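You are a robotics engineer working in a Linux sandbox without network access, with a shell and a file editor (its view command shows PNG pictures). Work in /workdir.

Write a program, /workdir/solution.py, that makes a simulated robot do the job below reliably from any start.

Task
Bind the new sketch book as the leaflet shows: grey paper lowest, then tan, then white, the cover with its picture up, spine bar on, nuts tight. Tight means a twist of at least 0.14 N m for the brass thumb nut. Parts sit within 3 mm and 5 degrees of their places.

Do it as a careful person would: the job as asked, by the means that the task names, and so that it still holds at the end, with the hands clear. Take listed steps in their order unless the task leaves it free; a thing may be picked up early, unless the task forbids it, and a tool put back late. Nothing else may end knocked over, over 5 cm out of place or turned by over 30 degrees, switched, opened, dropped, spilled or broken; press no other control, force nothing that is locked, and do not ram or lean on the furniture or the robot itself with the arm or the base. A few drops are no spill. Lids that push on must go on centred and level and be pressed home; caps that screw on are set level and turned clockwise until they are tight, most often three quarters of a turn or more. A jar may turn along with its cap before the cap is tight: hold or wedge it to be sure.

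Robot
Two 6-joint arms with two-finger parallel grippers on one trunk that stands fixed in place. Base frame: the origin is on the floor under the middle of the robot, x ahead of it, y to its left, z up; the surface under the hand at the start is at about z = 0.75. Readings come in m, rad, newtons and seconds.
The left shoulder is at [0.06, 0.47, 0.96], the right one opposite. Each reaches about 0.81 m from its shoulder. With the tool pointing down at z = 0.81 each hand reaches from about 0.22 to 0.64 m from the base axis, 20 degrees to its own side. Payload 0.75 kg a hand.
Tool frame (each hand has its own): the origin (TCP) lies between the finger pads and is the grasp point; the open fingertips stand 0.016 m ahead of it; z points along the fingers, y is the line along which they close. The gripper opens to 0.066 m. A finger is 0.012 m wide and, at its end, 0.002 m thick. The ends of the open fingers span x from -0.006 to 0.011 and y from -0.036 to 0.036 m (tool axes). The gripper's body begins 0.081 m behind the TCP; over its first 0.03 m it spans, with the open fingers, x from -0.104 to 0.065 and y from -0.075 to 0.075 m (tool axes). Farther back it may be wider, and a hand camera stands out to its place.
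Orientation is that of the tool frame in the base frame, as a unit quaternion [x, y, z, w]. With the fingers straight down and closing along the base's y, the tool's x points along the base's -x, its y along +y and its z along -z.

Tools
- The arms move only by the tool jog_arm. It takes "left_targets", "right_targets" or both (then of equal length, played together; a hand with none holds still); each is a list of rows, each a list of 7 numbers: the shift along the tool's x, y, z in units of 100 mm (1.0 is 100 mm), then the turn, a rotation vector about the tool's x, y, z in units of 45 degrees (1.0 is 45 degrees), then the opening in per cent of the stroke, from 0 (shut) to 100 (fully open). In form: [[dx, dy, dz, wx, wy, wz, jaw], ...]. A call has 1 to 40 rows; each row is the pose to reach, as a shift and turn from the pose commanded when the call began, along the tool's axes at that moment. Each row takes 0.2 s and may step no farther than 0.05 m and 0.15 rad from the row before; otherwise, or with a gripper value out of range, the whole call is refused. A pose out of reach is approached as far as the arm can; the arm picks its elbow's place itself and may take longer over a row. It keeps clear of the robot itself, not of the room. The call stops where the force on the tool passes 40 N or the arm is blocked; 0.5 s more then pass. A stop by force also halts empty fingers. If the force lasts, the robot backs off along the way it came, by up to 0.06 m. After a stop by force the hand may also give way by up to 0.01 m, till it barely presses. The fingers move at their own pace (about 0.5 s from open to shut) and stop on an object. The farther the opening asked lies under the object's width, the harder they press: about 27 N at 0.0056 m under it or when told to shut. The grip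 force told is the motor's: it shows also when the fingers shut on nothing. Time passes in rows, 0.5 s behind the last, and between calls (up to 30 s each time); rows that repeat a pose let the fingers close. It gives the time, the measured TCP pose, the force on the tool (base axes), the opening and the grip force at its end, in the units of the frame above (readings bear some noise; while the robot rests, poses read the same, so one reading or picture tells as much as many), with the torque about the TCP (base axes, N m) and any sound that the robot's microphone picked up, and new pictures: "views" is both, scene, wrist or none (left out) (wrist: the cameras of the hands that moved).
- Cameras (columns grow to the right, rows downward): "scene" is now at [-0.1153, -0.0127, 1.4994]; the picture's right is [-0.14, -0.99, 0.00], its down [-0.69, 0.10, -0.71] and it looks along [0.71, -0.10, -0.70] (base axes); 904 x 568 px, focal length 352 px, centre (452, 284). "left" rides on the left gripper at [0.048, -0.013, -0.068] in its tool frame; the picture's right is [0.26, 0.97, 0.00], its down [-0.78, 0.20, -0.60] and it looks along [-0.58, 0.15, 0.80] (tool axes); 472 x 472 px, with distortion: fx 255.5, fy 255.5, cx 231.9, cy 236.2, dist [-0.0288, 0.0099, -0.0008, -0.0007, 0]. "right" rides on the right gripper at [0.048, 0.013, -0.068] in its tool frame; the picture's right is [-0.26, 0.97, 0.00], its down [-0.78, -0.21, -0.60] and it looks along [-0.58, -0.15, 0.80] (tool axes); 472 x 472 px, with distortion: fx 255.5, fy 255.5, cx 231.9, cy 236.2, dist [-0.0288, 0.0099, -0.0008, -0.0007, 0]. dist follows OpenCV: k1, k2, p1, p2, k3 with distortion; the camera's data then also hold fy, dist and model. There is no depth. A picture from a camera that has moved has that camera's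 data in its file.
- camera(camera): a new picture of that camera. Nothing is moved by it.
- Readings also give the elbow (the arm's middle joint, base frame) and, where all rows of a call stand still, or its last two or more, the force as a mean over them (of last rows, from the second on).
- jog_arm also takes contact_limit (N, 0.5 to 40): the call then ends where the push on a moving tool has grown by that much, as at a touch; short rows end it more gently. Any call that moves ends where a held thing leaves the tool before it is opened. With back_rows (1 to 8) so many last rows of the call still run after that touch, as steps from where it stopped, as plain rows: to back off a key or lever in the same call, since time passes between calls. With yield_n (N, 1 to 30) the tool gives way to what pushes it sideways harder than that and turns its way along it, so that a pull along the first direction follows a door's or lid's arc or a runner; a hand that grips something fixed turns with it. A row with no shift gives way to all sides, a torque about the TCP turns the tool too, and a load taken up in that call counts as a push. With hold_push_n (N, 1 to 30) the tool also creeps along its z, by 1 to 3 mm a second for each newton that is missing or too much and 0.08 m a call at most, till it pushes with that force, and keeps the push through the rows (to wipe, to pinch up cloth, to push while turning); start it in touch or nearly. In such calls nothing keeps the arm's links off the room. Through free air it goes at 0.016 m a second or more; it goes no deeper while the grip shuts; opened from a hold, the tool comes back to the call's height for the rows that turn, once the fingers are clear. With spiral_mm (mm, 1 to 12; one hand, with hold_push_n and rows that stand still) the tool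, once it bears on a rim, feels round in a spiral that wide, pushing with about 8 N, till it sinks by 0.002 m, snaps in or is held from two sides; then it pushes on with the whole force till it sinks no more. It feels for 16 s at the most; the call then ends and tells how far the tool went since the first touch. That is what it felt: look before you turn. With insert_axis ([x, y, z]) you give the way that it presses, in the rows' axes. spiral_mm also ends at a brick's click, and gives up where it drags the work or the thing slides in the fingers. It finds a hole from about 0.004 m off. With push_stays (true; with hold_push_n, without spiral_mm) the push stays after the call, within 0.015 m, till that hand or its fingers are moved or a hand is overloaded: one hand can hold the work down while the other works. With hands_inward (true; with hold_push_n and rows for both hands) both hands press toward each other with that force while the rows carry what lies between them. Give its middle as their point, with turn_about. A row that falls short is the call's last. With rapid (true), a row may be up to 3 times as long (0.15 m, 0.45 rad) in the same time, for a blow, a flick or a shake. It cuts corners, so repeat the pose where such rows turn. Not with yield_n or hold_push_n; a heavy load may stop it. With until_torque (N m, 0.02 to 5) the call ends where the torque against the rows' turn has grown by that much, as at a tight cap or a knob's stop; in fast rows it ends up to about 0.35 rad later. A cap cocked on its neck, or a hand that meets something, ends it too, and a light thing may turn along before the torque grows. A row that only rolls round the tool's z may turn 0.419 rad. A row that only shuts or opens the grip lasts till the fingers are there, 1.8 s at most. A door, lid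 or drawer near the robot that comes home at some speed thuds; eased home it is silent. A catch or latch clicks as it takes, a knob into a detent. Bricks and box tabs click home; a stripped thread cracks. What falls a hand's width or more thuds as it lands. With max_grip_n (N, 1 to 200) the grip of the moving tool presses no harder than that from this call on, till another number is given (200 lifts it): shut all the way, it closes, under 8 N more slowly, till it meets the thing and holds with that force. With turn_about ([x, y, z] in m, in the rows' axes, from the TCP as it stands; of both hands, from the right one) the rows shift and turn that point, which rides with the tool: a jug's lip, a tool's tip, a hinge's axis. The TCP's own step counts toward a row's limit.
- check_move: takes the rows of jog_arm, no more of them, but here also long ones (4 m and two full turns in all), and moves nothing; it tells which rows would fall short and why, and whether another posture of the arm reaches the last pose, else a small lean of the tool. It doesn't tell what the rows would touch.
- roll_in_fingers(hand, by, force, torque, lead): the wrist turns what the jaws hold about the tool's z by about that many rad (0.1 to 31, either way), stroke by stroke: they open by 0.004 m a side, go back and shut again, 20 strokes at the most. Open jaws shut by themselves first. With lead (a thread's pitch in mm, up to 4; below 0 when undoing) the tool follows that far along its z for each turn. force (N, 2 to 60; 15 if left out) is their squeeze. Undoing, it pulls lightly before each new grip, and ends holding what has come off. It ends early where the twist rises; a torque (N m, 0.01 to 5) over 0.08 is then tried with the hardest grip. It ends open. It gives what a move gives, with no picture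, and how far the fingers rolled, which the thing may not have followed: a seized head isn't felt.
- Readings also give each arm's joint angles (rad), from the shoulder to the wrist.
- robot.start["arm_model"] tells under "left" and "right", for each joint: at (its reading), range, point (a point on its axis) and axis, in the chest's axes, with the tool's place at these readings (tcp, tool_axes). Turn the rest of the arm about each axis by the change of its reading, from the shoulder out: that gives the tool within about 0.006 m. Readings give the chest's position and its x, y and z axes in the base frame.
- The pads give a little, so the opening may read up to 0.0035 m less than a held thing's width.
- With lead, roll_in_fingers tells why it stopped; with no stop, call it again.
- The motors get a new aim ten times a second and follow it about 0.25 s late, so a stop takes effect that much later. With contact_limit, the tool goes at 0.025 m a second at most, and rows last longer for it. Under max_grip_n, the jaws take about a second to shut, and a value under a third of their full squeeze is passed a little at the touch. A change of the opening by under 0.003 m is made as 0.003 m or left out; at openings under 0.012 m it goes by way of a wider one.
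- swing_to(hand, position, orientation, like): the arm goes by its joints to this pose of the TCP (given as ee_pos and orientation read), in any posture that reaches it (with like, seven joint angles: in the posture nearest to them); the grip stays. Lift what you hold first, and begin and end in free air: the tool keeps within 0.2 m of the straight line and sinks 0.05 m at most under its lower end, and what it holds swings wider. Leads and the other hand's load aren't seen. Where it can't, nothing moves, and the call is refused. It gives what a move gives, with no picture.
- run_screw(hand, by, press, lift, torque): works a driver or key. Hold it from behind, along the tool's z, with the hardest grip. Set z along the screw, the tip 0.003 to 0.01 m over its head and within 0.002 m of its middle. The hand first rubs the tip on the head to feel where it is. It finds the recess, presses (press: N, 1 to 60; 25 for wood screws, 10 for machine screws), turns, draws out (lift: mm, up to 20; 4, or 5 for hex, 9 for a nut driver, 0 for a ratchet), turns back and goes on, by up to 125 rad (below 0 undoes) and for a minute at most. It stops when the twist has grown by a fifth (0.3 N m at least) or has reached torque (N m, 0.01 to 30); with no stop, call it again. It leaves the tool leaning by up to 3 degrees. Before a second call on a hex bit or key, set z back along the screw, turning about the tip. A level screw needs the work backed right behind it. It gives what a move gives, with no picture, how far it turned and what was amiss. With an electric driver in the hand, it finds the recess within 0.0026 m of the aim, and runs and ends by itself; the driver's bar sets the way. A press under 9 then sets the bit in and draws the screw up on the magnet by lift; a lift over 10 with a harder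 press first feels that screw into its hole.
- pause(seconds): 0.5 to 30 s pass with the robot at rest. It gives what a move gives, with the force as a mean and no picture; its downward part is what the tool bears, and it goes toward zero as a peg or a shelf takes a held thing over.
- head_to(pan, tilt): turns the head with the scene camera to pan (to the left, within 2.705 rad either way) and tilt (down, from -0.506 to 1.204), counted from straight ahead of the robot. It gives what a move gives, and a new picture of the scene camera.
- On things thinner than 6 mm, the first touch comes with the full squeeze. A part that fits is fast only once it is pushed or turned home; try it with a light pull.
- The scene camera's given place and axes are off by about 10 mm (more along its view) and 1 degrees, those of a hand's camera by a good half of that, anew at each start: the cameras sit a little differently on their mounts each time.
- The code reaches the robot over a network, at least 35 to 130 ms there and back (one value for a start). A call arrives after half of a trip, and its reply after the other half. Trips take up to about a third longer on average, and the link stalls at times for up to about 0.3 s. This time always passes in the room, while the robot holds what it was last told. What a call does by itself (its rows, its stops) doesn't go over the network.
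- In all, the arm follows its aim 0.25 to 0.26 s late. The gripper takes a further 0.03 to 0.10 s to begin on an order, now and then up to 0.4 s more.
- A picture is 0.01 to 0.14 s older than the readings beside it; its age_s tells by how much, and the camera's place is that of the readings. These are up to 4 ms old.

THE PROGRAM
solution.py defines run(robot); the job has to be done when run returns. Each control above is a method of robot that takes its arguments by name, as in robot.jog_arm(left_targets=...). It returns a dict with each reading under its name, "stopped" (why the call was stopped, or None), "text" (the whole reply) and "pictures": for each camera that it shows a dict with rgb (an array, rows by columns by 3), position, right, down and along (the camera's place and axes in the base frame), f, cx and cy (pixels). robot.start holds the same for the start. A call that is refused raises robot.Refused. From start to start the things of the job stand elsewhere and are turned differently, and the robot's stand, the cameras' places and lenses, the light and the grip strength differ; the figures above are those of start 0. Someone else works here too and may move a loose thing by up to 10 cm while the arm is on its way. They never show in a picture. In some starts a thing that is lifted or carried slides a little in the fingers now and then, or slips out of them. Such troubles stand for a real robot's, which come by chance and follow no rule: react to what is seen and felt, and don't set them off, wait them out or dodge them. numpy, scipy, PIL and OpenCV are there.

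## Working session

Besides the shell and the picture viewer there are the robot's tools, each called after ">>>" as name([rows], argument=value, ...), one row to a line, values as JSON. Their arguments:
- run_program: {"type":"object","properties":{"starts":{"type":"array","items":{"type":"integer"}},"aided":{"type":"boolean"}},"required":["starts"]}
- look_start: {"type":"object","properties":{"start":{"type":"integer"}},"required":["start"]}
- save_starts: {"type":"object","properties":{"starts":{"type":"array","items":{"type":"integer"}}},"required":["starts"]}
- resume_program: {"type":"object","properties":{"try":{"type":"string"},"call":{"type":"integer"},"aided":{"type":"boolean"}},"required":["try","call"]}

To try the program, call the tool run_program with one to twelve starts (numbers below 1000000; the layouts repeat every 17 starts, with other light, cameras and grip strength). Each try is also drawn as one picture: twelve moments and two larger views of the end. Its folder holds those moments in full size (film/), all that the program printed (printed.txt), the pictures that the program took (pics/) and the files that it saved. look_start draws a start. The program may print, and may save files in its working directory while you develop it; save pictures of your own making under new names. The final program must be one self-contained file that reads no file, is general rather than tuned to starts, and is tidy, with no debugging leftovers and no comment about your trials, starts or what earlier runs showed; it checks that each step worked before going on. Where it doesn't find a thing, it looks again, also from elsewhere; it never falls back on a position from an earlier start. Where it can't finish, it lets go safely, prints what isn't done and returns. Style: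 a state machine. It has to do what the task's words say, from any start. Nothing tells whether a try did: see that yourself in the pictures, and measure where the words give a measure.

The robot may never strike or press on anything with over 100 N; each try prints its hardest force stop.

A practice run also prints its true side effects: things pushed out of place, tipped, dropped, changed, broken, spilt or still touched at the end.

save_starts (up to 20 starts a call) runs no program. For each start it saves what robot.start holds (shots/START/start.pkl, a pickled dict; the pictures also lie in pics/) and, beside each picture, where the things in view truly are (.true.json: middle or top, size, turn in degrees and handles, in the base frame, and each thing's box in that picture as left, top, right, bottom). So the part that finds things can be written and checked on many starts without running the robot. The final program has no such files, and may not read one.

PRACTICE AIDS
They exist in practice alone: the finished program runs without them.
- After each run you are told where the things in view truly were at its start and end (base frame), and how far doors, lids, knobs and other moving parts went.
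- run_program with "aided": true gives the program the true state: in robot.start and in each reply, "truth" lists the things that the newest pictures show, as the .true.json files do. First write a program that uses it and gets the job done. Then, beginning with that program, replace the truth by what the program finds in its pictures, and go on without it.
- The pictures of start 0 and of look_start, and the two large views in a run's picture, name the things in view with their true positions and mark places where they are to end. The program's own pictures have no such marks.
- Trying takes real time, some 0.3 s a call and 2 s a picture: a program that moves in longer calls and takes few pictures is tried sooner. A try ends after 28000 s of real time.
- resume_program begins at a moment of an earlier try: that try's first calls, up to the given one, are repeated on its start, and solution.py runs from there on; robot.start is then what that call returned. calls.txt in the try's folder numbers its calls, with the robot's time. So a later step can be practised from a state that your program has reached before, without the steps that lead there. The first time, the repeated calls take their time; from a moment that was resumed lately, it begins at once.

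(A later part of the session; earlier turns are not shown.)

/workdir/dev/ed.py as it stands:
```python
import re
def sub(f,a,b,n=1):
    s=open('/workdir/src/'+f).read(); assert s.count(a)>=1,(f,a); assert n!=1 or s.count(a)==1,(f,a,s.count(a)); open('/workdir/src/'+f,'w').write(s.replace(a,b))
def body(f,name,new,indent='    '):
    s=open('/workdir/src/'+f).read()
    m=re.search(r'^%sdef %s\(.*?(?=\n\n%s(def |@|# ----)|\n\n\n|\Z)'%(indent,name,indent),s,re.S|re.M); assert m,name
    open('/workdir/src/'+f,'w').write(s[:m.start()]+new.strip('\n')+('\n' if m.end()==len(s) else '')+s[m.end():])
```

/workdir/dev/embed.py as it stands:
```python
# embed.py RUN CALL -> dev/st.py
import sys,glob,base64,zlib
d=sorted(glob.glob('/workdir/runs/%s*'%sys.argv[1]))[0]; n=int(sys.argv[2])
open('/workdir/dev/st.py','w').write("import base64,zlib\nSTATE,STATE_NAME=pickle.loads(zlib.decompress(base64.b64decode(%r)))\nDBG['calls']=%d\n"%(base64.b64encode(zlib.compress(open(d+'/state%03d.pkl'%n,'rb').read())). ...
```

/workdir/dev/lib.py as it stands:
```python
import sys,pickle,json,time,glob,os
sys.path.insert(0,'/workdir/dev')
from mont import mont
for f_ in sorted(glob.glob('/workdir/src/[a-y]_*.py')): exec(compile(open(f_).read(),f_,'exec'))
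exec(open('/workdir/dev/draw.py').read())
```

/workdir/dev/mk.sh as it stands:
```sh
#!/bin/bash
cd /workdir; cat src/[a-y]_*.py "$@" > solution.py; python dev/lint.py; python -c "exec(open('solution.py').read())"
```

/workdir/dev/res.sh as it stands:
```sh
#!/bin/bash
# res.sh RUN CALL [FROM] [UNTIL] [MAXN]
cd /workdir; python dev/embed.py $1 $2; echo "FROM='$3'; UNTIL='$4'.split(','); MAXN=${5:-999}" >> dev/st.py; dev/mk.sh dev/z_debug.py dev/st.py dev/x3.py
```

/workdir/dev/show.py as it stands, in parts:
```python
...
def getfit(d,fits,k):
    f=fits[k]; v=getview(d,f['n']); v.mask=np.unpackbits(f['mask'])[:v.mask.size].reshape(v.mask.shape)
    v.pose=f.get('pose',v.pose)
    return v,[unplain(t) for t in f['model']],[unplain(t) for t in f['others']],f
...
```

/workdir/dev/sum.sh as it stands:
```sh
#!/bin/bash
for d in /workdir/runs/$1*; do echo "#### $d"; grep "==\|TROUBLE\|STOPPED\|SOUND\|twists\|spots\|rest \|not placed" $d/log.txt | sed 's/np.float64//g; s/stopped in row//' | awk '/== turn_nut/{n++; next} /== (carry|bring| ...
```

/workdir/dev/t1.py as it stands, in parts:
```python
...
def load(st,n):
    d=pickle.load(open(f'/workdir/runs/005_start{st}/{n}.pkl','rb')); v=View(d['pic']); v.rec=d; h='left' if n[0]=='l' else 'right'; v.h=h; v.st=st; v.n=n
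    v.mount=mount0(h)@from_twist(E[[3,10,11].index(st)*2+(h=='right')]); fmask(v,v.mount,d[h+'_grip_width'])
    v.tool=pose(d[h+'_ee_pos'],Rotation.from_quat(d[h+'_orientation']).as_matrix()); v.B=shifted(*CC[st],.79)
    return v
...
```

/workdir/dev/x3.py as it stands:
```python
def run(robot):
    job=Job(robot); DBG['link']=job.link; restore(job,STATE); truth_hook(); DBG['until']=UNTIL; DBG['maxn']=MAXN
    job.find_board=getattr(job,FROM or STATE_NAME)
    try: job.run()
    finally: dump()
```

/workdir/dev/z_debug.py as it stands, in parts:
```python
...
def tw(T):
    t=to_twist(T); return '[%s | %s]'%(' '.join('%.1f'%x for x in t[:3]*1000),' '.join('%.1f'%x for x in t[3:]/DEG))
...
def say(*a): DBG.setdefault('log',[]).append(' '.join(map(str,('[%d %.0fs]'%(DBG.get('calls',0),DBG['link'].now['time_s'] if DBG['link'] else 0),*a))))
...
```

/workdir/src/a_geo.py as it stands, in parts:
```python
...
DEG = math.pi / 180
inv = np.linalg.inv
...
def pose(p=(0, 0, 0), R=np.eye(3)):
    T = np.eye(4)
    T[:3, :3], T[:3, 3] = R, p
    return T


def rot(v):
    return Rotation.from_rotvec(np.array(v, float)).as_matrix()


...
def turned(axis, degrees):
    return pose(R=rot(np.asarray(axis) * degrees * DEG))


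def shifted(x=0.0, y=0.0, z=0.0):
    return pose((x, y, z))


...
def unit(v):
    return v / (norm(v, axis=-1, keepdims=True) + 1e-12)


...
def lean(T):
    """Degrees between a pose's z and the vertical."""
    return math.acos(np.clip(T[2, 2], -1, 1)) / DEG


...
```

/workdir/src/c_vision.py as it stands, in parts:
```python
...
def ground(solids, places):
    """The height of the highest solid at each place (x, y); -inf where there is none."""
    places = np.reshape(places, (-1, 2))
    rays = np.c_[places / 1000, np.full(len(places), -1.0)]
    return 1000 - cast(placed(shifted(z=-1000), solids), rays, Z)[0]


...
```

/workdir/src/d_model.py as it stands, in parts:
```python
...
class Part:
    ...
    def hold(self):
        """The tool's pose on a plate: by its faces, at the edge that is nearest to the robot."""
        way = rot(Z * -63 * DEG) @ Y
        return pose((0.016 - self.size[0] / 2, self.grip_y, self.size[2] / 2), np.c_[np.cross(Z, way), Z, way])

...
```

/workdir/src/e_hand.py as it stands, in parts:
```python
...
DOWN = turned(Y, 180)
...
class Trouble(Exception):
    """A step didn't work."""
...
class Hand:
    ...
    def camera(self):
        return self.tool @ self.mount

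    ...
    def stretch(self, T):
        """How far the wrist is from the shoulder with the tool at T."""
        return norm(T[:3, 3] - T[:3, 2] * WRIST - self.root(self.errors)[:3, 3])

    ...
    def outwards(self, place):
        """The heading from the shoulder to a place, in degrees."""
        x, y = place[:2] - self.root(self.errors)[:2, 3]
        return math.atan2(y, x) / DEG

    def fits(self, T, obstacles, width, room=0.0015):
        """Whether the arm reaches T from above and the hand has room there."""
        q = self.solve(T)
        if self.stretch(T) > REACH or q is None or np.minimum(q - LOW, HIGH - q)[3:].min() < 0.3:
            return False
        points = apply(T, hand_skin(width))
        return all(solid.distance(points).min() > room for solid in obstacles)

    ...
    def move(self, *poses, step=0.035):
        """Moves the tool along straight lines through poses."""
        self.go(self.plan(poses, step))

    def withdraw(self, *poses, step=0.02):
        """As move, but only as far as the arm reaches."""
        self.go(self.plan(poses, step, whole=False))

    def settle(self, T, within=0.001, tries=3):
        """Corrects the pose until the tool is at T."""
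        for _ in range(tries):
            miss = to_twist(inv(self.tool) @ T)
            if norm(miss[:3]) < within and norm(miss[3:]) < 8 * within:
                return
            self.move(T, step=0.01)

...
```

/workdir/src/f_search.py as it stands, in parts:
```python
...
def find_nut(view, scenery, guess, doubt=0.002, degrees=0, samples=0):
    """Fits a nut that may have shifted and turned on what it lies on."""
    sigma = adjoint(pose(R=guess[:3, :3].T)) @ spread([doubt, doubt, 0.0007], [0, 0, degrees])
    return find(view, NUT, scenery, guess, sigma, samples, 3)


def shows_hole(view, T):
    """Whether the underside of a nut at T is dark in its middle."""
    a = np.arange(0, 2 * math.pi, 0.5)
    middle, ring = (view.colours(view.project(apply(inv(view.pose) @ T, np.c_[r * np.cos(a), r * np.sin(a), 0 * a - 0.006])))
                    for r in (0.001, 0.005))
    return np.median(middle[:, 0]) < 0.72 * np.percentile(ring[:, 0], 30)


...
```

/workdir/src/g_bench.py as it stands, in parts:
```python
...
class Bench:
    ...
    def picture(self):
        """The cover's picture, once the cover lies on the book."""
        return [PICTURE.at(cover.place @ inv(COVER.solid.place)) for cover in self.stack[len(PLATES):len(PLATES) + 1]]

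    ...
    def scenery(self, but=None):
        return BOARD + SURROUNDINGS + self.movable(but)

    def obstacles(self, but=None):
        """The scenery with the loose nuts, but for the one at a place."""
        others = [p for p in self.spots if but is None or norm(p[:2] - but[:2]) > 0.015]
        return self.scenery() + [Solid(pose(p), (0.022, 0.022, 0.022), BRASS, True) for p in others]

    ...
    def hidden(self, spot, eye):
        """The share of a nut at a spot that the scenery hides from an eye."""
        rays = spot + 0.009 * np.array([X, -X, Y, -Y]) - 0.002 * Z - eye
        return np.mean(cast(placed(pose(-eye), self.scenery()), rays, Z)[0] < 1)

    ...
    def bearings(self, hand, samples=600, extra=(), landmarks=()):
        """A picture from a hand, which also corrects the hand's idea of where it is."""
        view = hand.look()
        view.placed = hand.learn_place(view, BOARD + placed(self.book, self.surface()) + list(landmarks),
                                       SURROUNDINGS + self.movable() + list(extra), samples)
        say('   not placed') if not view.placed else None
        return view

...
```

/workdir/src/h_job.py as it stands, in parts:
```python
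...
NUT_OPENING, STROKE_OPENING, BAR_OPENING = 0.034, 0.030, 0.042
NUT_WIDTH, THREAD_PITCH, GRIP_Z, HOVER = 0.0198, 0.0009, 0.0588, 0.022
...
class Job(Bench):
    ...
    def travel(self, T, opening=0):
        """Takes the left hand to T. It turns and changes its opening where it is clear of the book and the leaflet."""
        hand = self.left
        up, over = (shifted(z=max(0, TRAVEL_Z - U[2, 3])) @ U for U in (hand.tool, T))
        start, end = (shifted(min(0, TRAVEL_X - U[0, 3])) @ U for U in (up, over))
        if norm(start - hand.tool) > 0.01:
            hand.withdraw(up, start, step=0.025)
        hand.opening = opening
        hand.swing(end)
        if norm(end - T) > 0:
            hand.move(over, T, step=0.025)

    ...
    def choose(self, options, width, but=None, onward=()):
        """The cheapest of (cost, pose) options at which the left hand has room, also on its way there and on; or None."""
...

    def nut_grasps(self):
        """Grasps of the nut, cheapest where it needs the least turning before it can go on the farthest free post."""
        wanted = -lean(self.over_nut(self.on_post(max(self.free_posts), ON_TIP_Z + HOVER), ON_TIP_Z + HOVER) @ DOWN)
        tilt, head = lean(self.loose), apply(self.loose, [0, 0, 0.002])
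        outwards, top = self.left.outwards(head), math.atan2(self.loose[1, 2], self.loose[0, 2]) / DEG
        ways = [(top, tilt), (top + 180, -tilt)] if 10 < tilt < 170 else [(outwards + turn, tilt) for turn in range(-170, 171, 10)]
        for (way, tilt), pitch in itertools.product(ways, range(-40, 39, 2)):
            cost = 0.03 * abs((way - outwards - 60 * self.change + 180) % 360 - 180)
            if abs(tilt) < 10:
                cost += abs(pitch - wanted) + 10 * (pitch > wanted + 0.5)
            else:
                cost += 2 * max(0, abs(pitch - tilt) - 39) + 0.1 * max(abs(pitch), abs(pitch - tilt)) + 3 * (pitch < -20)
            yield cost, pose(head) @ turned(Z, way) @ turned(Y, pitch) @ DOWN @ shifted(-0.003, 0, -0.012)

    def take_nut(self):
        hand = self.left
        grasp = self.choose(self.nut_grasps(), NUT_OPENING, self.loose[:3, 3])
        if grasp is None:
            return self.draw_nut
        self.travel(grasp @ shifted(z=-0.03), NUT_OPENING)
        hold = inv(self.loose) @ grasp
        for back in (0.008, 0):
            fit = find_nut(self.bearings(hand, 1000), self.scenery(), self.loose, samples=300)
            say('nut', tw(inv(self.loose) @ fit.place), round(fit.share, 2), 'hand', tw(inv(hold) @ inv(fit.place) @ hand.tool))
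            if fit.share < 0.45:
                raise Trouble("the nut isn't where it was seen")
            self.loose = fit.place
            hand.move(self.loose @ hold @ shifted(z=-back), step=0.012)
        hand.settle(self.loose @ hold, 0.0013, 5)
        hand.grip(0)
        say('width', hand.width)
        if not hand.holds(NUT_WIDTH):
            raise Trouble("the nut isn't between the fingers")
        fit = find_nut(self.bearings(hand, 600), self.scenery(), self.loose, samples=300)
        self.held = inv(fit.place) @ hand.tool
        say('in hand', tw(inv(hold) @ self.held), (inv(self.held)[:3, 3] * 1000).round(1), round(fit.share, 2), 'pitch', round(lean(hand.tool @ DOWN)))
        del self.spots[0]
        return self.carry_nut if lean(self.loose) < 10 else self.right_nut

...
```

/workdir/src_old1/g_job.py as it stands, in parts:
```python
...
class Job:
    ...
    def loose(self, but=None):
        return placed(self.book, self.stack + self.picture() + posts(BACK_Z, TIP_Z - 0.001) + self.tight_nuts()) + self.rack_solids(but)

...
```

```bash
cd /workdir && python - <<'E'
exec(open('dev/ed.py').read())
sub('h_job.py','''    def nut_grasps(self):
        """Grasps of the nut, cheapest where it needs the least turning before it can go on the farthest free post."""''','''    def nut_grasps(self, slants):
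        """Grasps of the nut, cheapest where it needs the least turning before it can go on the farthest free post."""''')
sub('h_job.py','''        for (way, tilt), pitch in itertools.product(ways, range(-40, 39, 2)):
            cost = 0.03 * abs((way - outwards - 60 * self.change + 180) % 360 - 180)
''','''        for (way, tilt), pitch, slant in itertools.product(ways, range(-40, 39, 2), slants):
            cost = 0.03 * abs((way - outwards - 60 * self.change + 180) % 360 - 180) + 10 * abs(slant)
''')
sub('h_job.py','''            yield cost, pose(head) @ turned(Z, way) @ turned(Y, pitch) @ DOWN @ shifted(-0.003, 0, -0.012)''','''            yield cost, pose(head) @ turned(Z, way) @ turned(Y, pitch) @ turned(X, slant) @ DOWN @ shifted(-0.003, 0, -0.012)''')
sub('h_job.py','''        hand = self.left
        grasp = self.choose(self.nut_grasps(), NUT_OPENING, self.loose[:3, 3])
        if grasp is None:
            return self.draw_nut
        self.travel(grasp @ shifted(z=-0.03), NUT_OPENING)
''','''        """Grasps the nut. Where there is little room the fingers take it aslant, and it is set down in the open first."""
        hand = self.left
        for opening, slants in ((NUT_OPENING, [0]), (NUT_WIDTH + 0.008, range(-24, 25, 8))):
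            grasp = self.choose(self.nut_grasps(slants), opening, self.loose[:3, 3])
            if grasp is not None:
                break
        else:
            return self.rake_nut
        self.travel(grasp @ shifted(z=-0.03), opening)
''')
sub('h_job.py','''        return self.carry_nut if lean(self.loose) < 10 else self.right_nut''','''        return self.carry_nut if lean(self.loose) < 10 and abs(hold[2, 1]) < 0.1 else self.right_nut''')
body('h_job.py','draw_nut','''
    def rake_nut(self):
        """Rakes a nut out of a corner where it can't be grasped, with the shut fingertips behind it."""
        hand, middle = self.left, self.loose[:3, 3]
        ring = np.array([rot(Z * degrees * DEG) @ X for degrees in range(0, 360, 10)])

        def blocked(way):
            swept = np.vstack([middle + s * way + r * ring for s, r in ((0.25, 0.009), (0.5, 0.011), (0.75, 0.015), (1, 0.02))])
            return np.mean(ground(self.obstacles(middle), swept[:, :2]) > middle[2])

        for way in sorted(0.06 * ring, key=lambda way: 2 * blocked(way) + hand.stretch(pose(middle + way) @ DOWN))[:6]:
            behind = pose(middle - 0.35 * way - 0.002 * Z) @ turned(Z, hand.outwards(middle))
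            poses = (behind @ turned(Z, turn) @ turned(Y, -pitch) @ turned(Z, roll) @ DOWN @ shifted(-0.0043, 0, -0.016)
                     for pitch in range(0, 51, 5) for turn in range(-60, 61, 10) for roll in range(-160, 181, 20))
            options = ((lean(T @ DOWN) - 30 * abs(T[:3, 1] @ unit(way)), T) for T in poses)
            T = self.choose(options, 0, middle, [pose(s * way) for s in (0.3, 0.6, 1)])
            if T is not None:
                self.travel(T @ shifted(z=-0.03), 0)
                self.bearings(hand, 1000)
                hand.move(T, step=0.01)
                hand.settle(T, 0.0015)
                hand.move(pose(way) @ T, step=0.005)
                hand.withdraw(hand.tool @ shifted(z=-0.03))
                raise Trouble("a nut had to be raked out of a corner")
        raise Trouble("the hand has no room to take a nut")
''')
E
dev/res.sh 035_start9 332 take_nut seat_nut,recover 12
```

```text
(no output)
```

>>> resume_program(try="035_start9", call=332, aided=true)

```text
start 9: the program ran to its end; ended at 458 s after 6 calls; force stops 0; side effects: none; picture: runs/038_start9/film.png
truly, at the start (base frame, m): back cover with posts middle [0.425, -0.045, 0.804], turned -90.0 degrees; grey paper block middle [0.415, -0.295, 0.86], turned 163.0 degrees; tan paper block middle [0.415, -0.385, 0.86], turned 139.0 degrees; white paper block middle [0.415, -0.25, 0.86], turned 147.0 degrees; front cover with daisies middle [0.415, -0.338, 0.863], turned 90.0 degrees; spine bar middle [0.415, 0.13, 0.776], turned -90.0 degrees; brass thumb nut middle [0.519, 0.258, 0.769], turned 148.0 degrees; brass thumb nut middle [0.529, 0.031, 0.769], turned -48.0 degrees; brass thumb nut middle [0.335, 0.058, 0.769], turned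 4.0 degrees; binding drawing board middle [0.515, -0.08, 0.773], turned -90.0 degrees; leaflet middle [0.672, -0.08, 0.895], turned -90.0 degrees
truly, at the end (base frame, m): back cover with posts middle [0.425, -0.044, 0.804], turned -90.0 degrees; grey paper block middle [0.426, -0.042, 0.792], turned -90.0 degrees; tan paper block middle [0.426, -0.043, 0.797], turned -90.0 degrees; white paper block middle [0.426, -0.042, 0.802], turned -89.0 degrees; front cover with daisies middle [0.426, -0.044, 0.806], turned -90.0 degrees; spine bar middle [0.426, 0.037, 0.811], turned -90.0 degrees; brass thumb nut middle [0.472, 0.037, 0.821], turned 71.0 degrees; brass thumb nut middle [0.335, 0.058, 0.769], turned 4.0 degrees; binding drawing board middle [0.515, -0.08, 0.773], turned -90.0 degrees; leaflet middle [0.672, -0.08, 0.895], turned -90.0 degrees; daisy card set middle [0.54, -0.757, 0.759], turned -93.0 degrees
take_nut: the nut isn't where it was seen
```

```bash
cd /workdir && cat runs/038_start9/log.txt | sed 's/back.*spin[^b]*//' | cut -c1-200; python dev/show.py 038_start9 3 1.0 v1 0-2
```

```text
[332 450s] == take_nut
[336 456s]      truth bras[0.472, 0.037, 0.821] y71.0 t0 bras[0.529, 0.031, 0.769] y-48.0 t0 bras[0.335, 0.058, 0.769] y4.0 t0
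    fit 0 v1 l 12 solids share 0.24 n 63 cost 1.8 moved [0.6 1.2 -1.1 | 0.0 0.1 -0.1]
    fit 1 v1 l 12 solids share 0.25 n 66 cost 0.6 moved [0.6 1.2 -1.2 | -0.0 0.1 -0.1]
[336 456s]    not placed
    fit 2 v1 l 2 solids share 0.61 n 110 cost 0.5 moved [0.4 -0.3 0.4 | -0.0 -0.0 0.0]
[336 456s] nut [0.4 -0.3 0.4 | -0.0 0.0 -0.0] 0.61 hand [0.1 -0.2 -29.4 | 0.1 0.0 -0.3]
[338 458s]      truth bras[0.472, 0.037, 0.821] y71.0 t0 bras[0.335, 0.058, 0.769] y4.0 t0
    fit 3 v2 l 12 solids share 0.32 n 40 cost 9.3 moved [2.2 -3.7 4.1 | 0.2 0.1 -0.0]
    fit 4 v2 l 12 solids share 0.31 n 38 cost 5.4 moved [2.2 -3.8 4.7 | 0.5 0.4 0.1]
[338 458s]    not placed
    fit 5 v2 l 2 solids share 0.15 n 11 cost 0.8 moved [1.6 0.3 0.2 | 0.0 0.0 0.0]
[338 458s] nut [1.6 0.3 0.2 | 0.0 0.0 -0.0] 0.15 hand [2.9 -0.8 -7.8 | 0.1 0.0 -0.1]
[338 458s] TROUBLE the nut isn't where it was seen
```

View /workdir/v/a.png

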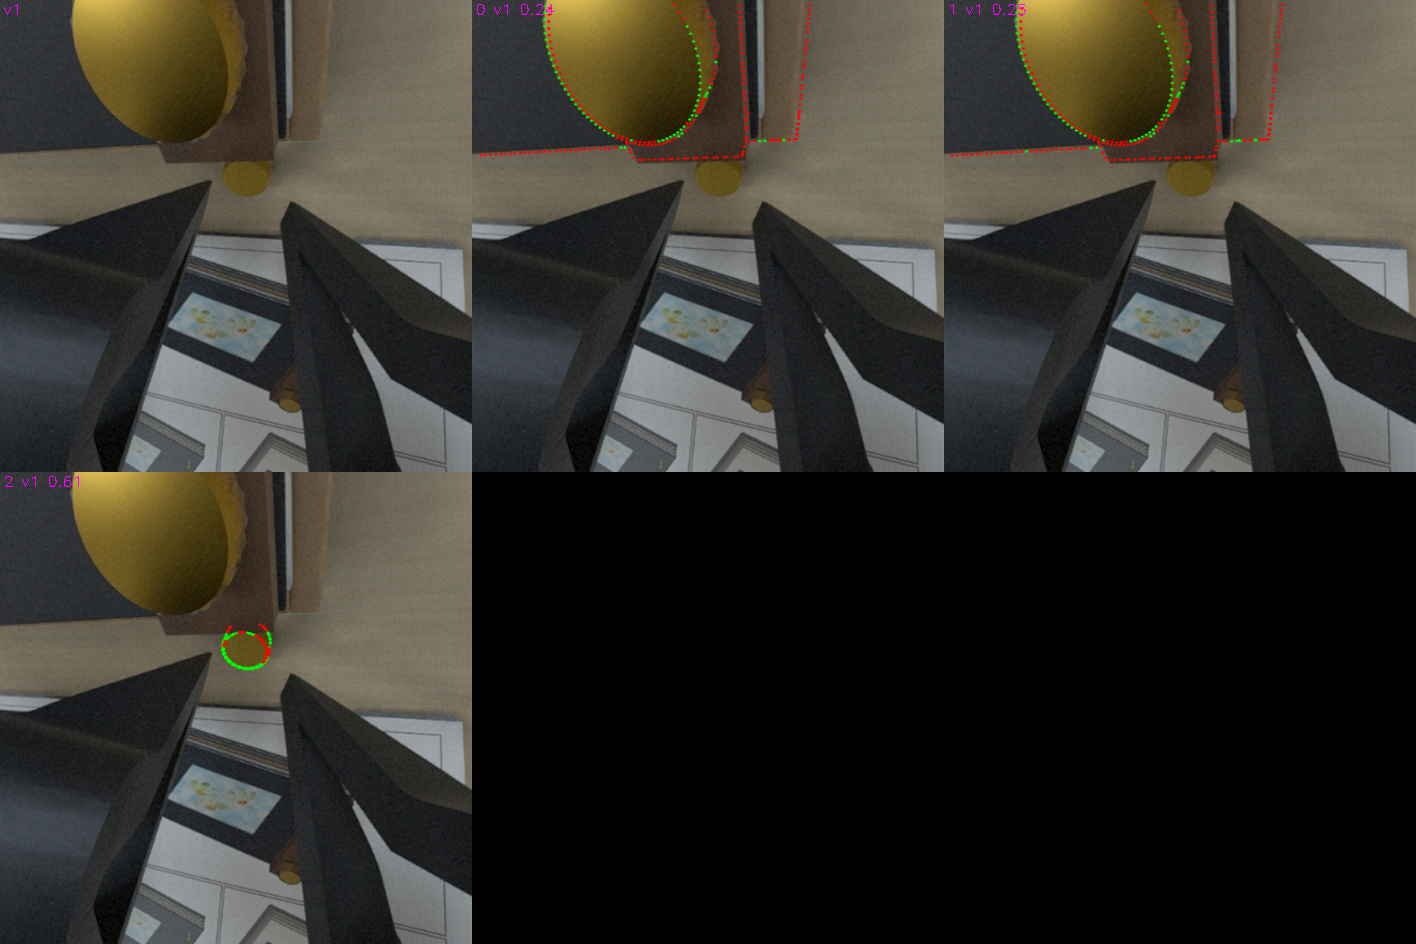

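```bash
cd /workdir && grep -h "in hand.*pitch" runs/03[45]*/log.txt | cut -c1-150 | head -20; python - <<'E'
exec(open('dev/ed.py').read())
sub('h_job.py','''            fit = find_nut(self.bearings(hand, 1000), self.scenery(), self.loose, samples=300)
            say('nut', tw(inv(self.loose) @ fit.place), round(fit.share, 2), 'hand', tw(inv(hold) @ inv(fit.place) @ hand.tool))
            if fit.share < 0.45:
                raise Trouble("the nut isn't where it was seen")
            self.loose = fit.place
''','''            if not self.sight_nut() and self.hidden(self.loose[:3, 3], hand.camera[:3, 3]) < 0.3:
                raise Trouble("the nut isn't where it was seen")
''')
sub('h_job.py','''        fit = find_nut(self.bearings(hand, 600), self.scenery(), self.loose, samples=300)
        self.held = inv(fit.place) @ hand.tool
        say('in hand', tw(inv(hold) @ self.held), (inv(self.held)[:3, 3] * 1000).round(1), round(fit.share, 2), 'pitch', round(lean(hand.tool @ DOWN)))
''','''        self.sight_nut()
        self.held = inv(self.loose) @ hand.tool
        say('in hand', tw(inv(hold) @ self.held), (inv(self.held)[:3, 3] * 1000).round(1), 'pitch', round(lean(hand.tool @ DOWN)))
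''')
sub('h_job.py','''    def take_nut(self):
''','''    def sight_nut(self):
        """Corrects the loose nut's pose by a picture. Returns whether it shows there."""
        fit = find_nut(self.bearings(self.left, 1000), self.scenery(), self.loose, samples=300)
        say('nut', tw(inv(self.loose) @ fit.place), round(fit.share, 2))
        if fit.share > 0.45:
            self.loose = fit.place
        return fit.share > 0.45

    def take_nut(self):
''')
E
dev/res.sh 035_start9 332 take_nut seat_nut,recover 12
```

```text
[199 259s] in hand [1.4 -0.1 0.9 | 0.0 0.0 -0.1] [ 1.6  0.1 13.1] 0.86 pitch 0
[318 436s] in hand [-2.9 0.0 -0.8 | 0.2 -0.6 -0.3] [ 6.1  0.1 14.7] 0.77 pitch 1
[430 612s] in hand [1.4 0.2 0.8 | -0.2 0.2 -0.2] [ 1.  -0.2 13.1] 0.72 pitch 16
[186 252s] in hand [-1.4 0.3 0.5 | -0.0 -0.2 0.0] [ 5.  -0.3 13.4] 0.77 pitch 16
[291 415s] in hand [-0.3 0.4 -0.8 | -0.1 0.1 0.0] [ 3.6 -0.4 14.8] 0.69 pitch 8
[390 575s] in hand [0.2 0.0 0.8 | -0.1 0.0 0.1] [ 2.8 -0.1 13.2] 0.69 pitch 0
[165 224s] in hand [-0.3 0.3 0.7 | -0.2 -0.1 0.0] [ 3.4 -0.3 13.3] 0.85 pitch 0
[276 386s] in hand [-0.3 0.2 0.3 | -0.1 0.1 -0.1] [ 3.3 -0.2 13.7] 0.77 pitch 0
[394 558s] in hand [0.1 0.1 0.4 | 0.2 0.1 -0.1] [ 3.3 -0.1 13.6] 0.77 pitch 10
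[175 232s] in hand [-0.2 0.3 1.0 | 0.2 -0.0 0.1] [ 3.8 -0.2 13. ] 0.82 pitch 16
[369 515s] in hand [0.5 0.5 1.4 | -0.1 0.2 0.3] [ 3.2 -0.5 12.5] 0.8 pitch 20
[485 693s] in hand [-1.2 0.4 -0.0 | -0.0 -0.2 0.1] [ 4.4 -0.4 14. ] 0.58 pitch 4
[589 858s] in hand [0.6 0.1 -0.0 | 0.0 -0.0 0.0] [ 2.4 -0.1 14. ] 0.52 pitch 0
[197 267s] in hand [-0.6 0.6 1.3 | 0.1 -0.0 -0.0] [ 3.9 -0.6 12.7] 0.68 pitch 8
[1022 1612s] in hand [0.5 0.6 -0.2 | -0.0 -0.1 -0.3] [ 3.4 -0.6 14. ] 0.78 pitch 26
[1140 1792s] in hand [0.6 0.5 -0.7 | 0.1 -0.0 0.0] [ 2.4 -0.5 14.7] 0.68 pitch 0
```

>>> resume_program(try="035_start9", call=332, aided=true)

```text
start 9: the program ran to its end; ended at 504 s after 37 calls; force stops 0; side effects: sb nut1 is still touched; sb nut1 does not stay where it was left; picture: runs/039_start9/film.png
truly, at the start (base frame, m): back cover with posts middle [0.425, -0.045, 0.804], turned -90.0 degrees; grey paper block middle [0.415, -0.295, 0.86], turned 163.0 degrees; tan paper block middle [0.415, -0.385, 0.86], turned 139.0 degrees; white paper block middle [0.415, -0.25, 0.86], turned 147.0 degrees; front cover with daisies middle [0.415, -0.338, 0.863], turned 90.0 degrees; spine bar middle [0.415, 0.13, 0.776], turned -90.0 degrees; brass thumb nut middle [0.519, 0.258, 0.769], turned 148.0 degrees; brass thumb nut middle [0.529, 0.031, 0.769], turned -48.0 degrees; brass thumb nut middle [0.335, 0.058, 0.769], turned 4.0 degrees; binding drawing board middle [0.515, -0.08, 0.773], turned -90.0 degrees; leaflet middle [0.672, -0.08, 0.895], turned -90.0 degrees
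truly, at the end (base frame, m): back cover with posts middle [0.425, -0.044, 0.804], turned -90.0 degrees; grey paper block middle [0.426, -0.042, 0.792], turned -90.0 degrees; tan paper block middle [0.426, -0.043, 0.797], turned -90.0 degrees; white paper block middle [0.426, -0.042, 0.802], turned -89.0 degrees; front cover with daisies middle [0.426, -0.044, 0.806], turned -90.0 degrees; spine bar middle [0.426, 0.037, 0.811], turned -90.0 degrees; brass thumb nut middle [0.426, 0.035, 0.847], turned -122.0 degrees; brass thumb nut middle [0.335, 0.058, 0.769], turned 4.0 degrees; binding drawing board middle [0.515, -0.08, 0.773], turned -90.0 degrees; leaflet middle [0.672, -0.08, 0.895], turned -90.0 degrees; daisy card set middle [0.54, -0.757, 0.759], turned -93.0 degrees
```

```bash
cd /workdir && grep -v "^    fit" runs/039_start9/log.txt | sed 's/back.*spin[^b]*//; s/np.float64//g' | cut -c1-200; python dev/show.py 039_start9 5 0.6 v1-10
```

```text
[332 450s] == take_nut
[336 456s]      truth bras[0.472, 0.037, 0.821] y71.0 t0 bras[0.529, 0.031, 0.769] y-48.0 t0 bras[0.335, 0.058, 0.769] y4.0 t0
[336 456s]    not placed
[336 456s] nut [0.9 -0.3 0.8 | -0.0 0.0 0.0] 0.49
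[338 458s]      truth bras[0.472, 0.037, 0.821] y71.0 t0 bras[0.335, 0.058, 0.769] y4.0 t0
[338 458s]    not placed
[338 458s] nut [1.7 0.4 0.2 | 0.0 0.0 -0.0] 0.13
[340 462s] width 0.0194
[341 462s]      truth bras[0.472, 0.037, 0.821] y71.0 t0 bras[0.335, 0.058, 0.769] y4.0 t0
[341 462s]    not placed
[341 462s] nut [-0.0 0.0 0.0 | 0.0 0.0 -0.0] 0.0
[341 462s] in hand [-0.4 -0.5 -0.4 | -0.0 -0.1 0.1] [ 4.3  0.9 15.5] pitch 18
[341 462s] == right_nut
[345 468s]      truth bras[0.472, 0.037, 0.821] y71.0 t0 bras[0.331, 0.197, 0.795] y-67.0 t7 bras[0.335, 0.058, 0.769] y4.0 t0
[347 471s] set down [-92.2 242.2 6.4 | 6.5 -4.1 -19.4] lean 7.662333878757369
[349 474s] == study_nut
[353 479s]      truth bras[0.472, 0.037, 0.821] y71.0 t0 bras[0.333, 0.198, 0.769] y-67.0 t0 bras[0.335, 0.058, 0.769] y4.0 t0
[357 487s]      truth bras[0.472, 0.037, 0.821] y71.0 t0 bras[0.333, 0.198, 0.769] y-67.0 t0 bras[0.335, 0.058, 0.769] y4.0 t0
[357 487s] rest {0: (0.85), 40: (0.67), 85: (0.5), 180: (0.46)} [-92.  242.1   6.3] [-0.  0.  1.] tri [-92.1 242.1   8.6]
[357 487s] == take_nut
[361 494s]      truth bras[0.472, 0.037, 0.821] y71.0 t0 bras[0.333, 0.198, 0.769] y-67.0 t0 bras[0.335, 0.058, 0.769] y4.0 t0
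[361 494s] nut [-0.8 0.3 -0.0 | -0.0 0.0 0.0] 0.66
[363 496s]      truth bras[0.472, 0.037, 0.821] y71.0 t0 bras[0.333, 0.198, 0.769] y-67.0 t0 bras[0.335, 0.058, 0.769] y4.0 t0
[363 496s] nut [0.2 -0.2 0.0 | 0.0 -0.0 -0.0] 0.65
[365 498s] width 0.0191
[366 498s]      truth bras[0.472, 0.037, 0.821] y71.0 t0 bras[0.333, 0.197, 0.769] y-67.0 t0 bras[0.335, 0.058, 0.769] y4.0 t0
[366 498s] nut [-0.4 -0.4 -0.1 | -0.0 0.0 0.0] 0.77
[366 498s] in hand [0.9 0.5 0.6 | 0.1 0.2 0.2] [ 2.1 -0.5 13.4] pitch 0
[366 498s] == carry_nutTraceback (most recent call last):
  File "/workdir/dev/show.py", line 17, in <module>
    if raw: im=drawv(getview(d,k),[],s); lab='v%d'%k
                     ~~~~~~~^^^^^
  File "/workdir/dev/show.py", line 5, in getview
    p=pickle.load(open('%s/v%03d.pkl'%(d,n),'rb')); v=View.__new__(View); v.__dict__.update(p); v._blurred={}; v.pose=p.get('pose',p.get('told')); v.mask=np.zeros(v.rgb.shape[:2],np.uint8); return v
                  ~~~~^^^^^^^^^^^^^^^^^^^^^^^^^^^
FileNotFoundError: [Errno 2] No such file or directory: '/workdir/runs/039_start9/v010.pkl'
```

View /workdir/v/a.png

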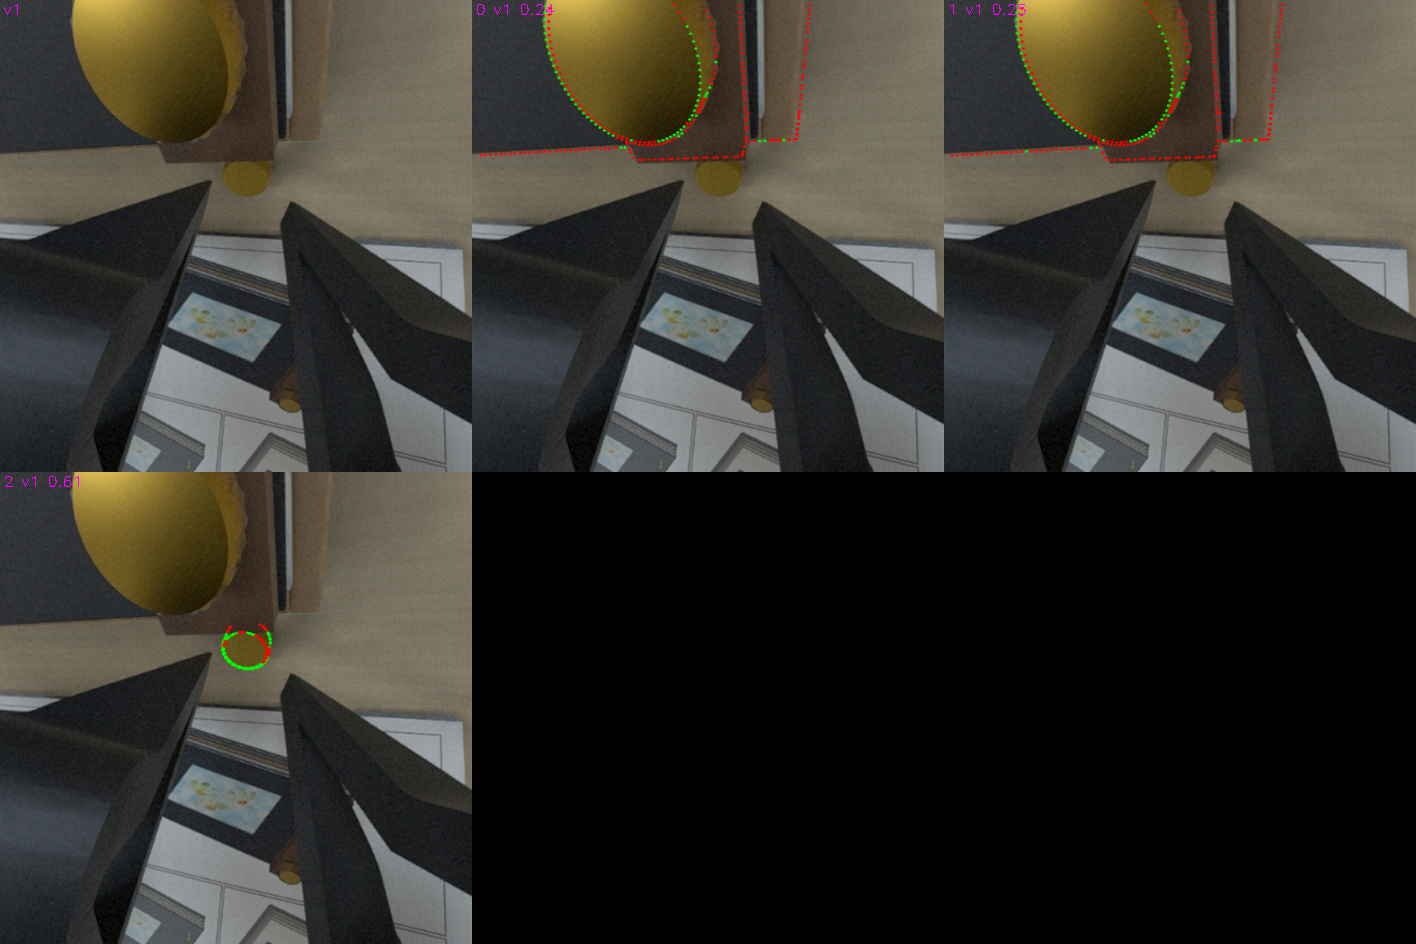

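```bash
cd /workdir && dev/res.sh 035_start9 332 rake_nut take_nut 12
```

```text
(no output)
```

>>> resume_program(try="035_start9", call=332, aided=true)

```text
start 9: the program ran to its end; ended at 501 s after 30 calls; force stops 0; side effects: none; picture: runs/040_start9/film.png
truly, at the start (base frame, m): back cover with posts middle [0.425, -0.045, 0.804], turned -90.0 degrees; grey paper block middle [0.415, -0.295, 0.86], turned 163.0 degrees; tan paper block middle [0.415, -0.385, 0.86], turned 139.0 degrees; white paper block middle [0.415, -0.25, 0.86], turned 147.0 degrees; front cover with daisies middle [0.415, -0.338, 0.863], turned 90.0 degrees; spine bar middle [0.415, 0.13, 0.776], turned -90.0 degrees; brass thumb nut middle [0.519, 0.258, 0.769], turned 148.0 degrees; brass thumb nut middle [0.529, 0.031, 0.769], turned -48.0 degrees; brass thumb nut middle [0.335, 0.058, 0.769], turned 4.0 degrees; binding drawing board middle [0.515, -0.08, 0.773], turned -90.0 degrees; leaflet middle [0.672, -0.08, 0.895], turned -90.0 degrees
truly, at the end (base frame, m): back cover with posts middle [0.425, -0.044, 0.804], turned -90.0 degrees; grey paper block middle [0.426, -0.042, 0.792], turned -90.0 degrees; tan paper block middle [0.426, -0.043, 0.797], turned -90.0 degrees; white paper block middle [0.426, -0.042, 0.802], turned -89.0 degrees; front cover with daisies middle [0.426, -0.044, 0.806], turned -90.0 degrees; spine bar middle [0.426, 0.037, 0.811], turned -90.0 degrees; brass thumb nut middle [0.472, 0.037, 0.821], turned 71.0 degrees; brass thumb nut middle [0.512, 0.084, 0.769], turned -50.0 degrees; brass thumb nut middle [0.335, 0.058, 0.769], turned 4.0 degrees; binding drawing board middle [0.515, -0.08,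 0.773], turned -90.0 degrees; leaflet middle [0.672, -0.08, 0.895], turned -90.0 degrees; daisy card set middle [0.54, -0.757, 0.759], turned -93.0 degrees
rake_nut: a nut had to be raked out of a corner
```

```bash
cd /workdir && grep -v "^    fit" runs/040_start9/log.txt | sed 's/back.*spin[^b]*//; s/np.float64//g' | cut -c1-200; python dev/show.py 035_start2 3 2.0 c130,60,380,300 v113-121
```

```text
[332 450s] == rake_nut
[336 459s]      truth bras[0.472, 0.037, 0.821] y71.0 t0 bras[0.529, 0.031, 0.769] y-48.0 t0 bras[0.335, 0.058, 0.769] y4.0 t0
[336 459s]    not placed
[342 467s] TROUBLE a nut had to be raked out of a corner
[342 467s] == recover
[344 470s] == check_posts
[348 476s]      truth bras[0.472, 0.037, 0.821] y71.0 t0 bras[0.512, 0.084, 0.769] y-50.0 t0 bras[0.335, 0.058, 0.769] y4.0 t0
[348 476s] book [-0.0 -0.1 0.0 | -0.0 0.0 0.0] 0.62
[348 476s]   post [-0.1 0.6 -10.4 | -0.0 -0.0 0.0] 0.23 0.031
[348 476s]   post [-0.5 -0.2 1.3 | -0.0 -0.0 0.0] 0.11 -0.024
[348 476s]   post [0.0 0.2 -2.4 | -0.0 -0.0 0.0] 0.64 0.17
[348 476s] on posts {0.047: 0.059} {0.047: np.int64(1)} {0.047: 1}
[348 476s] == find_nuts
[351 483s]      truth bras[0.472, 0.037, 0.821] y71.0 t0 bras[0.512, 0.084, 0.769] y-50.0 t0 bras[0.335, 0.058, 0.769] y4.0 t0
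[353 485s]      truth bras[0.472, 0.037, 0.821] y71.0 t0 bras[0.512, 0.084, 0.769] y-50.0 t0 bras[0.335, 0.058, 0.769] y4.0 t0
[355 488s]      truth bras[0.472, 0.037, 0.821] y71.0 t0 bras[0.512, 0.084, 0.769] y-50.0 t0 bras[0.335, 0.058, 0.769] y4.0 t0
[355 488s] spots [[-0.089, 0.102, 0.007], [0.088, 0.128, 0.007]]
[355 488s] == study_nut
[358 494s]      truth bras[0.472, 0.037, 0.821] y71.0 t0 bras[0.335, 0.058, 0.769] y4.0 t0
[362 501s]      truth bras[0.472, 0.037, 0.821] y71.0 t0 bras[0.512, 0.084, 0.769] y-50.0 t0 bras[0.335, 0.058, 0.769] y4.0 t0
[362 501s] rest {0: (0.85), 40: (0.69), 85: (0.45), 180: (0.45)} [-90.2 102.6   6.2] [ 0. -0.  1.] tri [-90.1 102.5   8.7]
```

View /workdir/v/a.png

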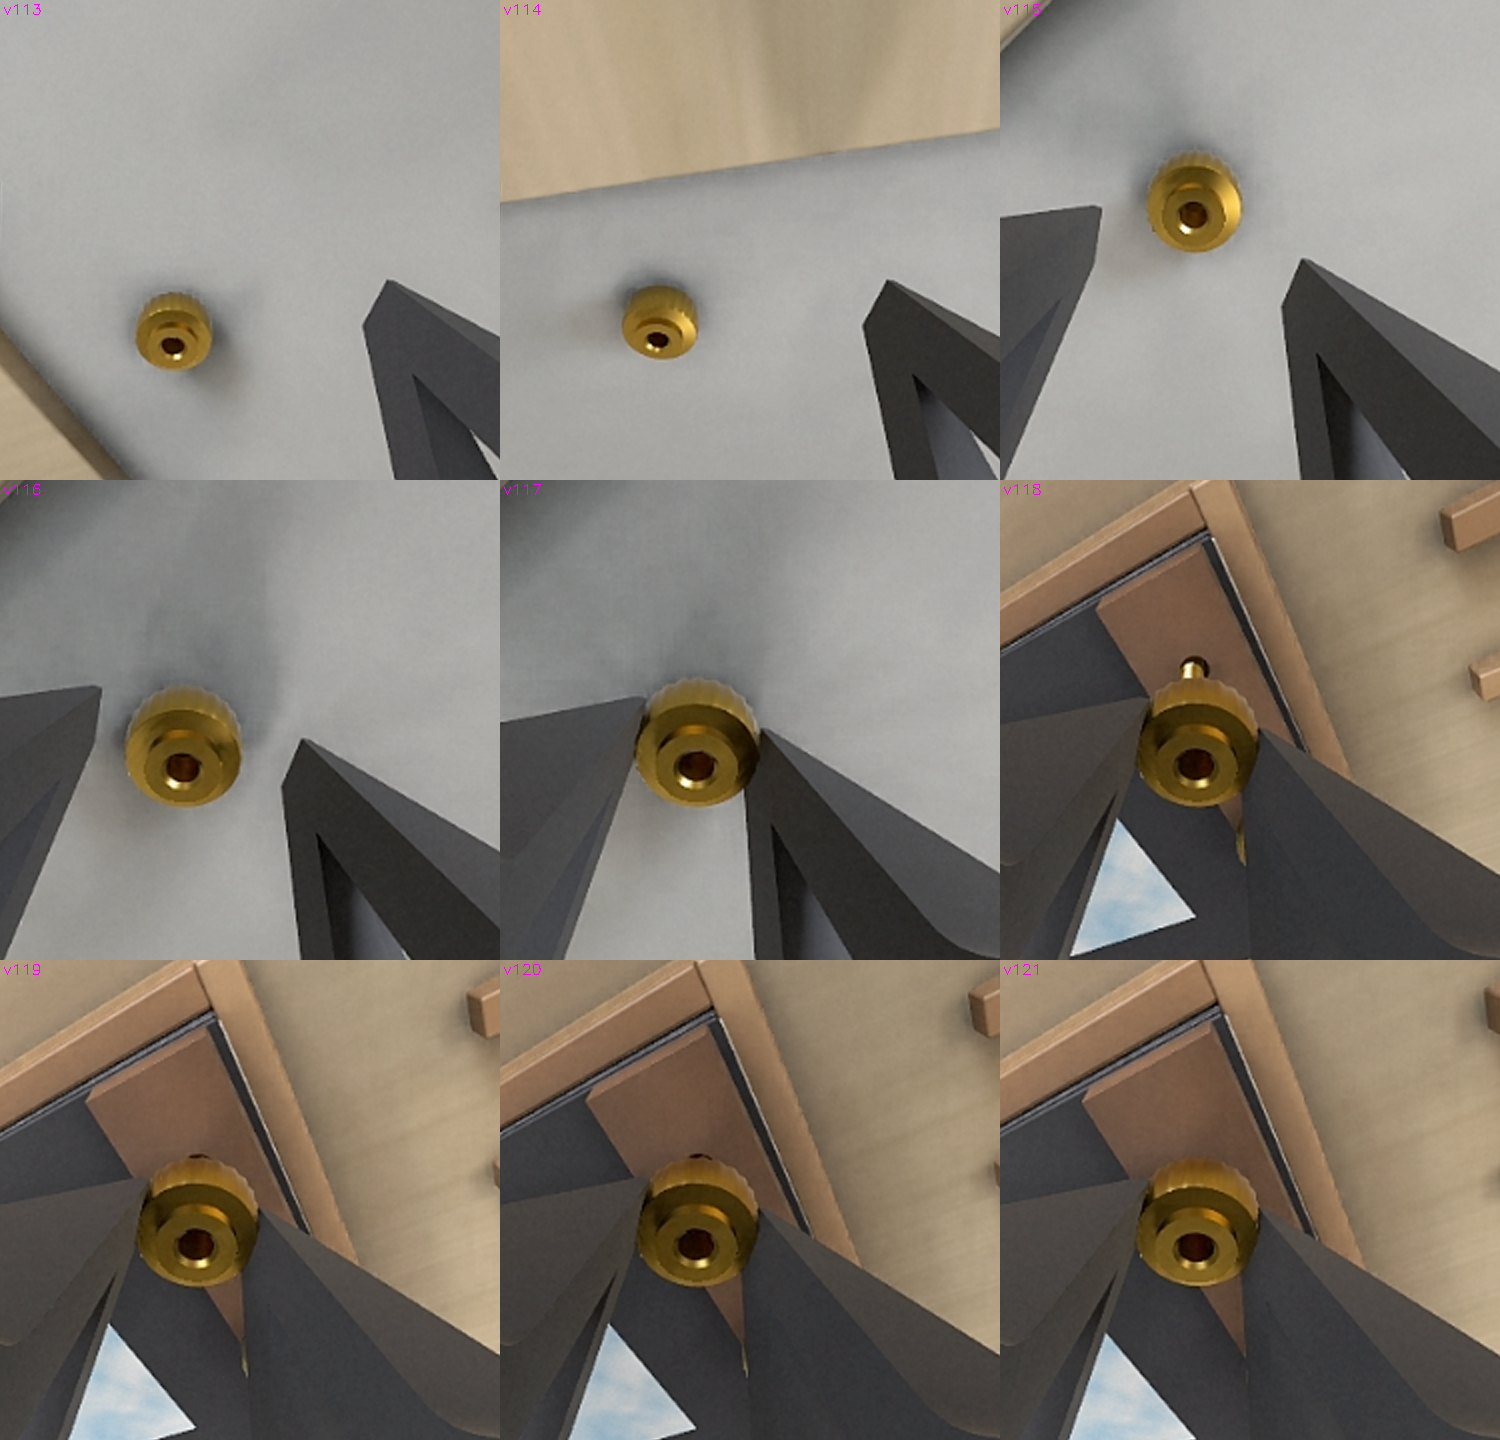

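```bash
cd /workdir && grep -n "v11[34] \|rest " runs/035_start2/log.txt | grep -v truth | awk '{print}' | cut -c1-150 | (head -6; echo ...; tail -12); python - <<'E'
exec(open('/workdir/dev/show.py').read().split("if __name__")[0])
d='/workdir/runs/035_start2'; fits=pickle.load(open(d+'/fits.pkl','rb'))
ks=[k for k,f in enumerate(fits) if f['n'] in (113,114) and len(f['model'])==2]
print(ks[:2],ks[-2:])
for k in ks[:2]+ks[-2:]:
    v,m,o,f=getfit(d,fits,k); T=v.pose@f['place']; print(k,f['share'],lean(T),T[:3,3].round(4),shows_hole(v,T))
open('/tmp/ks','w').write(' '.join(map(str,ks[:2]+ks[-2:])))
E
python dev/show.py 035_start2 4 5.0 c180,190,260,260 $(cat /tmp/ks)
```

```text
370:[166 219s] rest {0: np.float64(0.91), 40: np.float64(0.66), 85: np.float64(0.45), 180: np.float64(0.5)} [-117.2  146.8    6.3] [-0.  0.  1.] tri [
669:[360 502s] rest {0: np.float64(0.79), 40: np.float64(0.49), 85: np.float64(0.52), 180: np.float64(0.33)} [139.8 222.    6.4] [0. 0. 1.] tri [139.7
806:    fit 397 v113 l 13 solids share 0.76 n 92 cost 1.3 moved [-1.2 1.0 -0.4 | -0.0 -0.1 -0.1]
807:    fit 398 v114 l 13 solids share 1.00 n 67 cost 0.2 moved [-0.1 0.9 0.1 | -0.0 0.0 -0.0]
808:    fit 399 v113 l 2 solids share 0.86 n 164 cost 1.5 moved [-1.7 1.0 -0.5 | 0.0 0.0 0.0]
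809:    fit 400 v114 l 2 solids share 0.87 n 162 cost 2.0 moved [-0.5 -1.7 -0.8 | 0.0 -0.0 0.0]
...
[399, 400] [449, 450]
399 0.8563790892561277 0.0 [ 0.1164  0.3611 -0.0065] False
400 0.8711887695776519 0.0 [ 0.1171  0.3577 -0.0068] False
449 0.723366641998291 180.0 [ 0.1178  0.3602 -0.0048] True
450 0.655175952106407 180.0 [ 0.118   0.36   -0.0055] True
```

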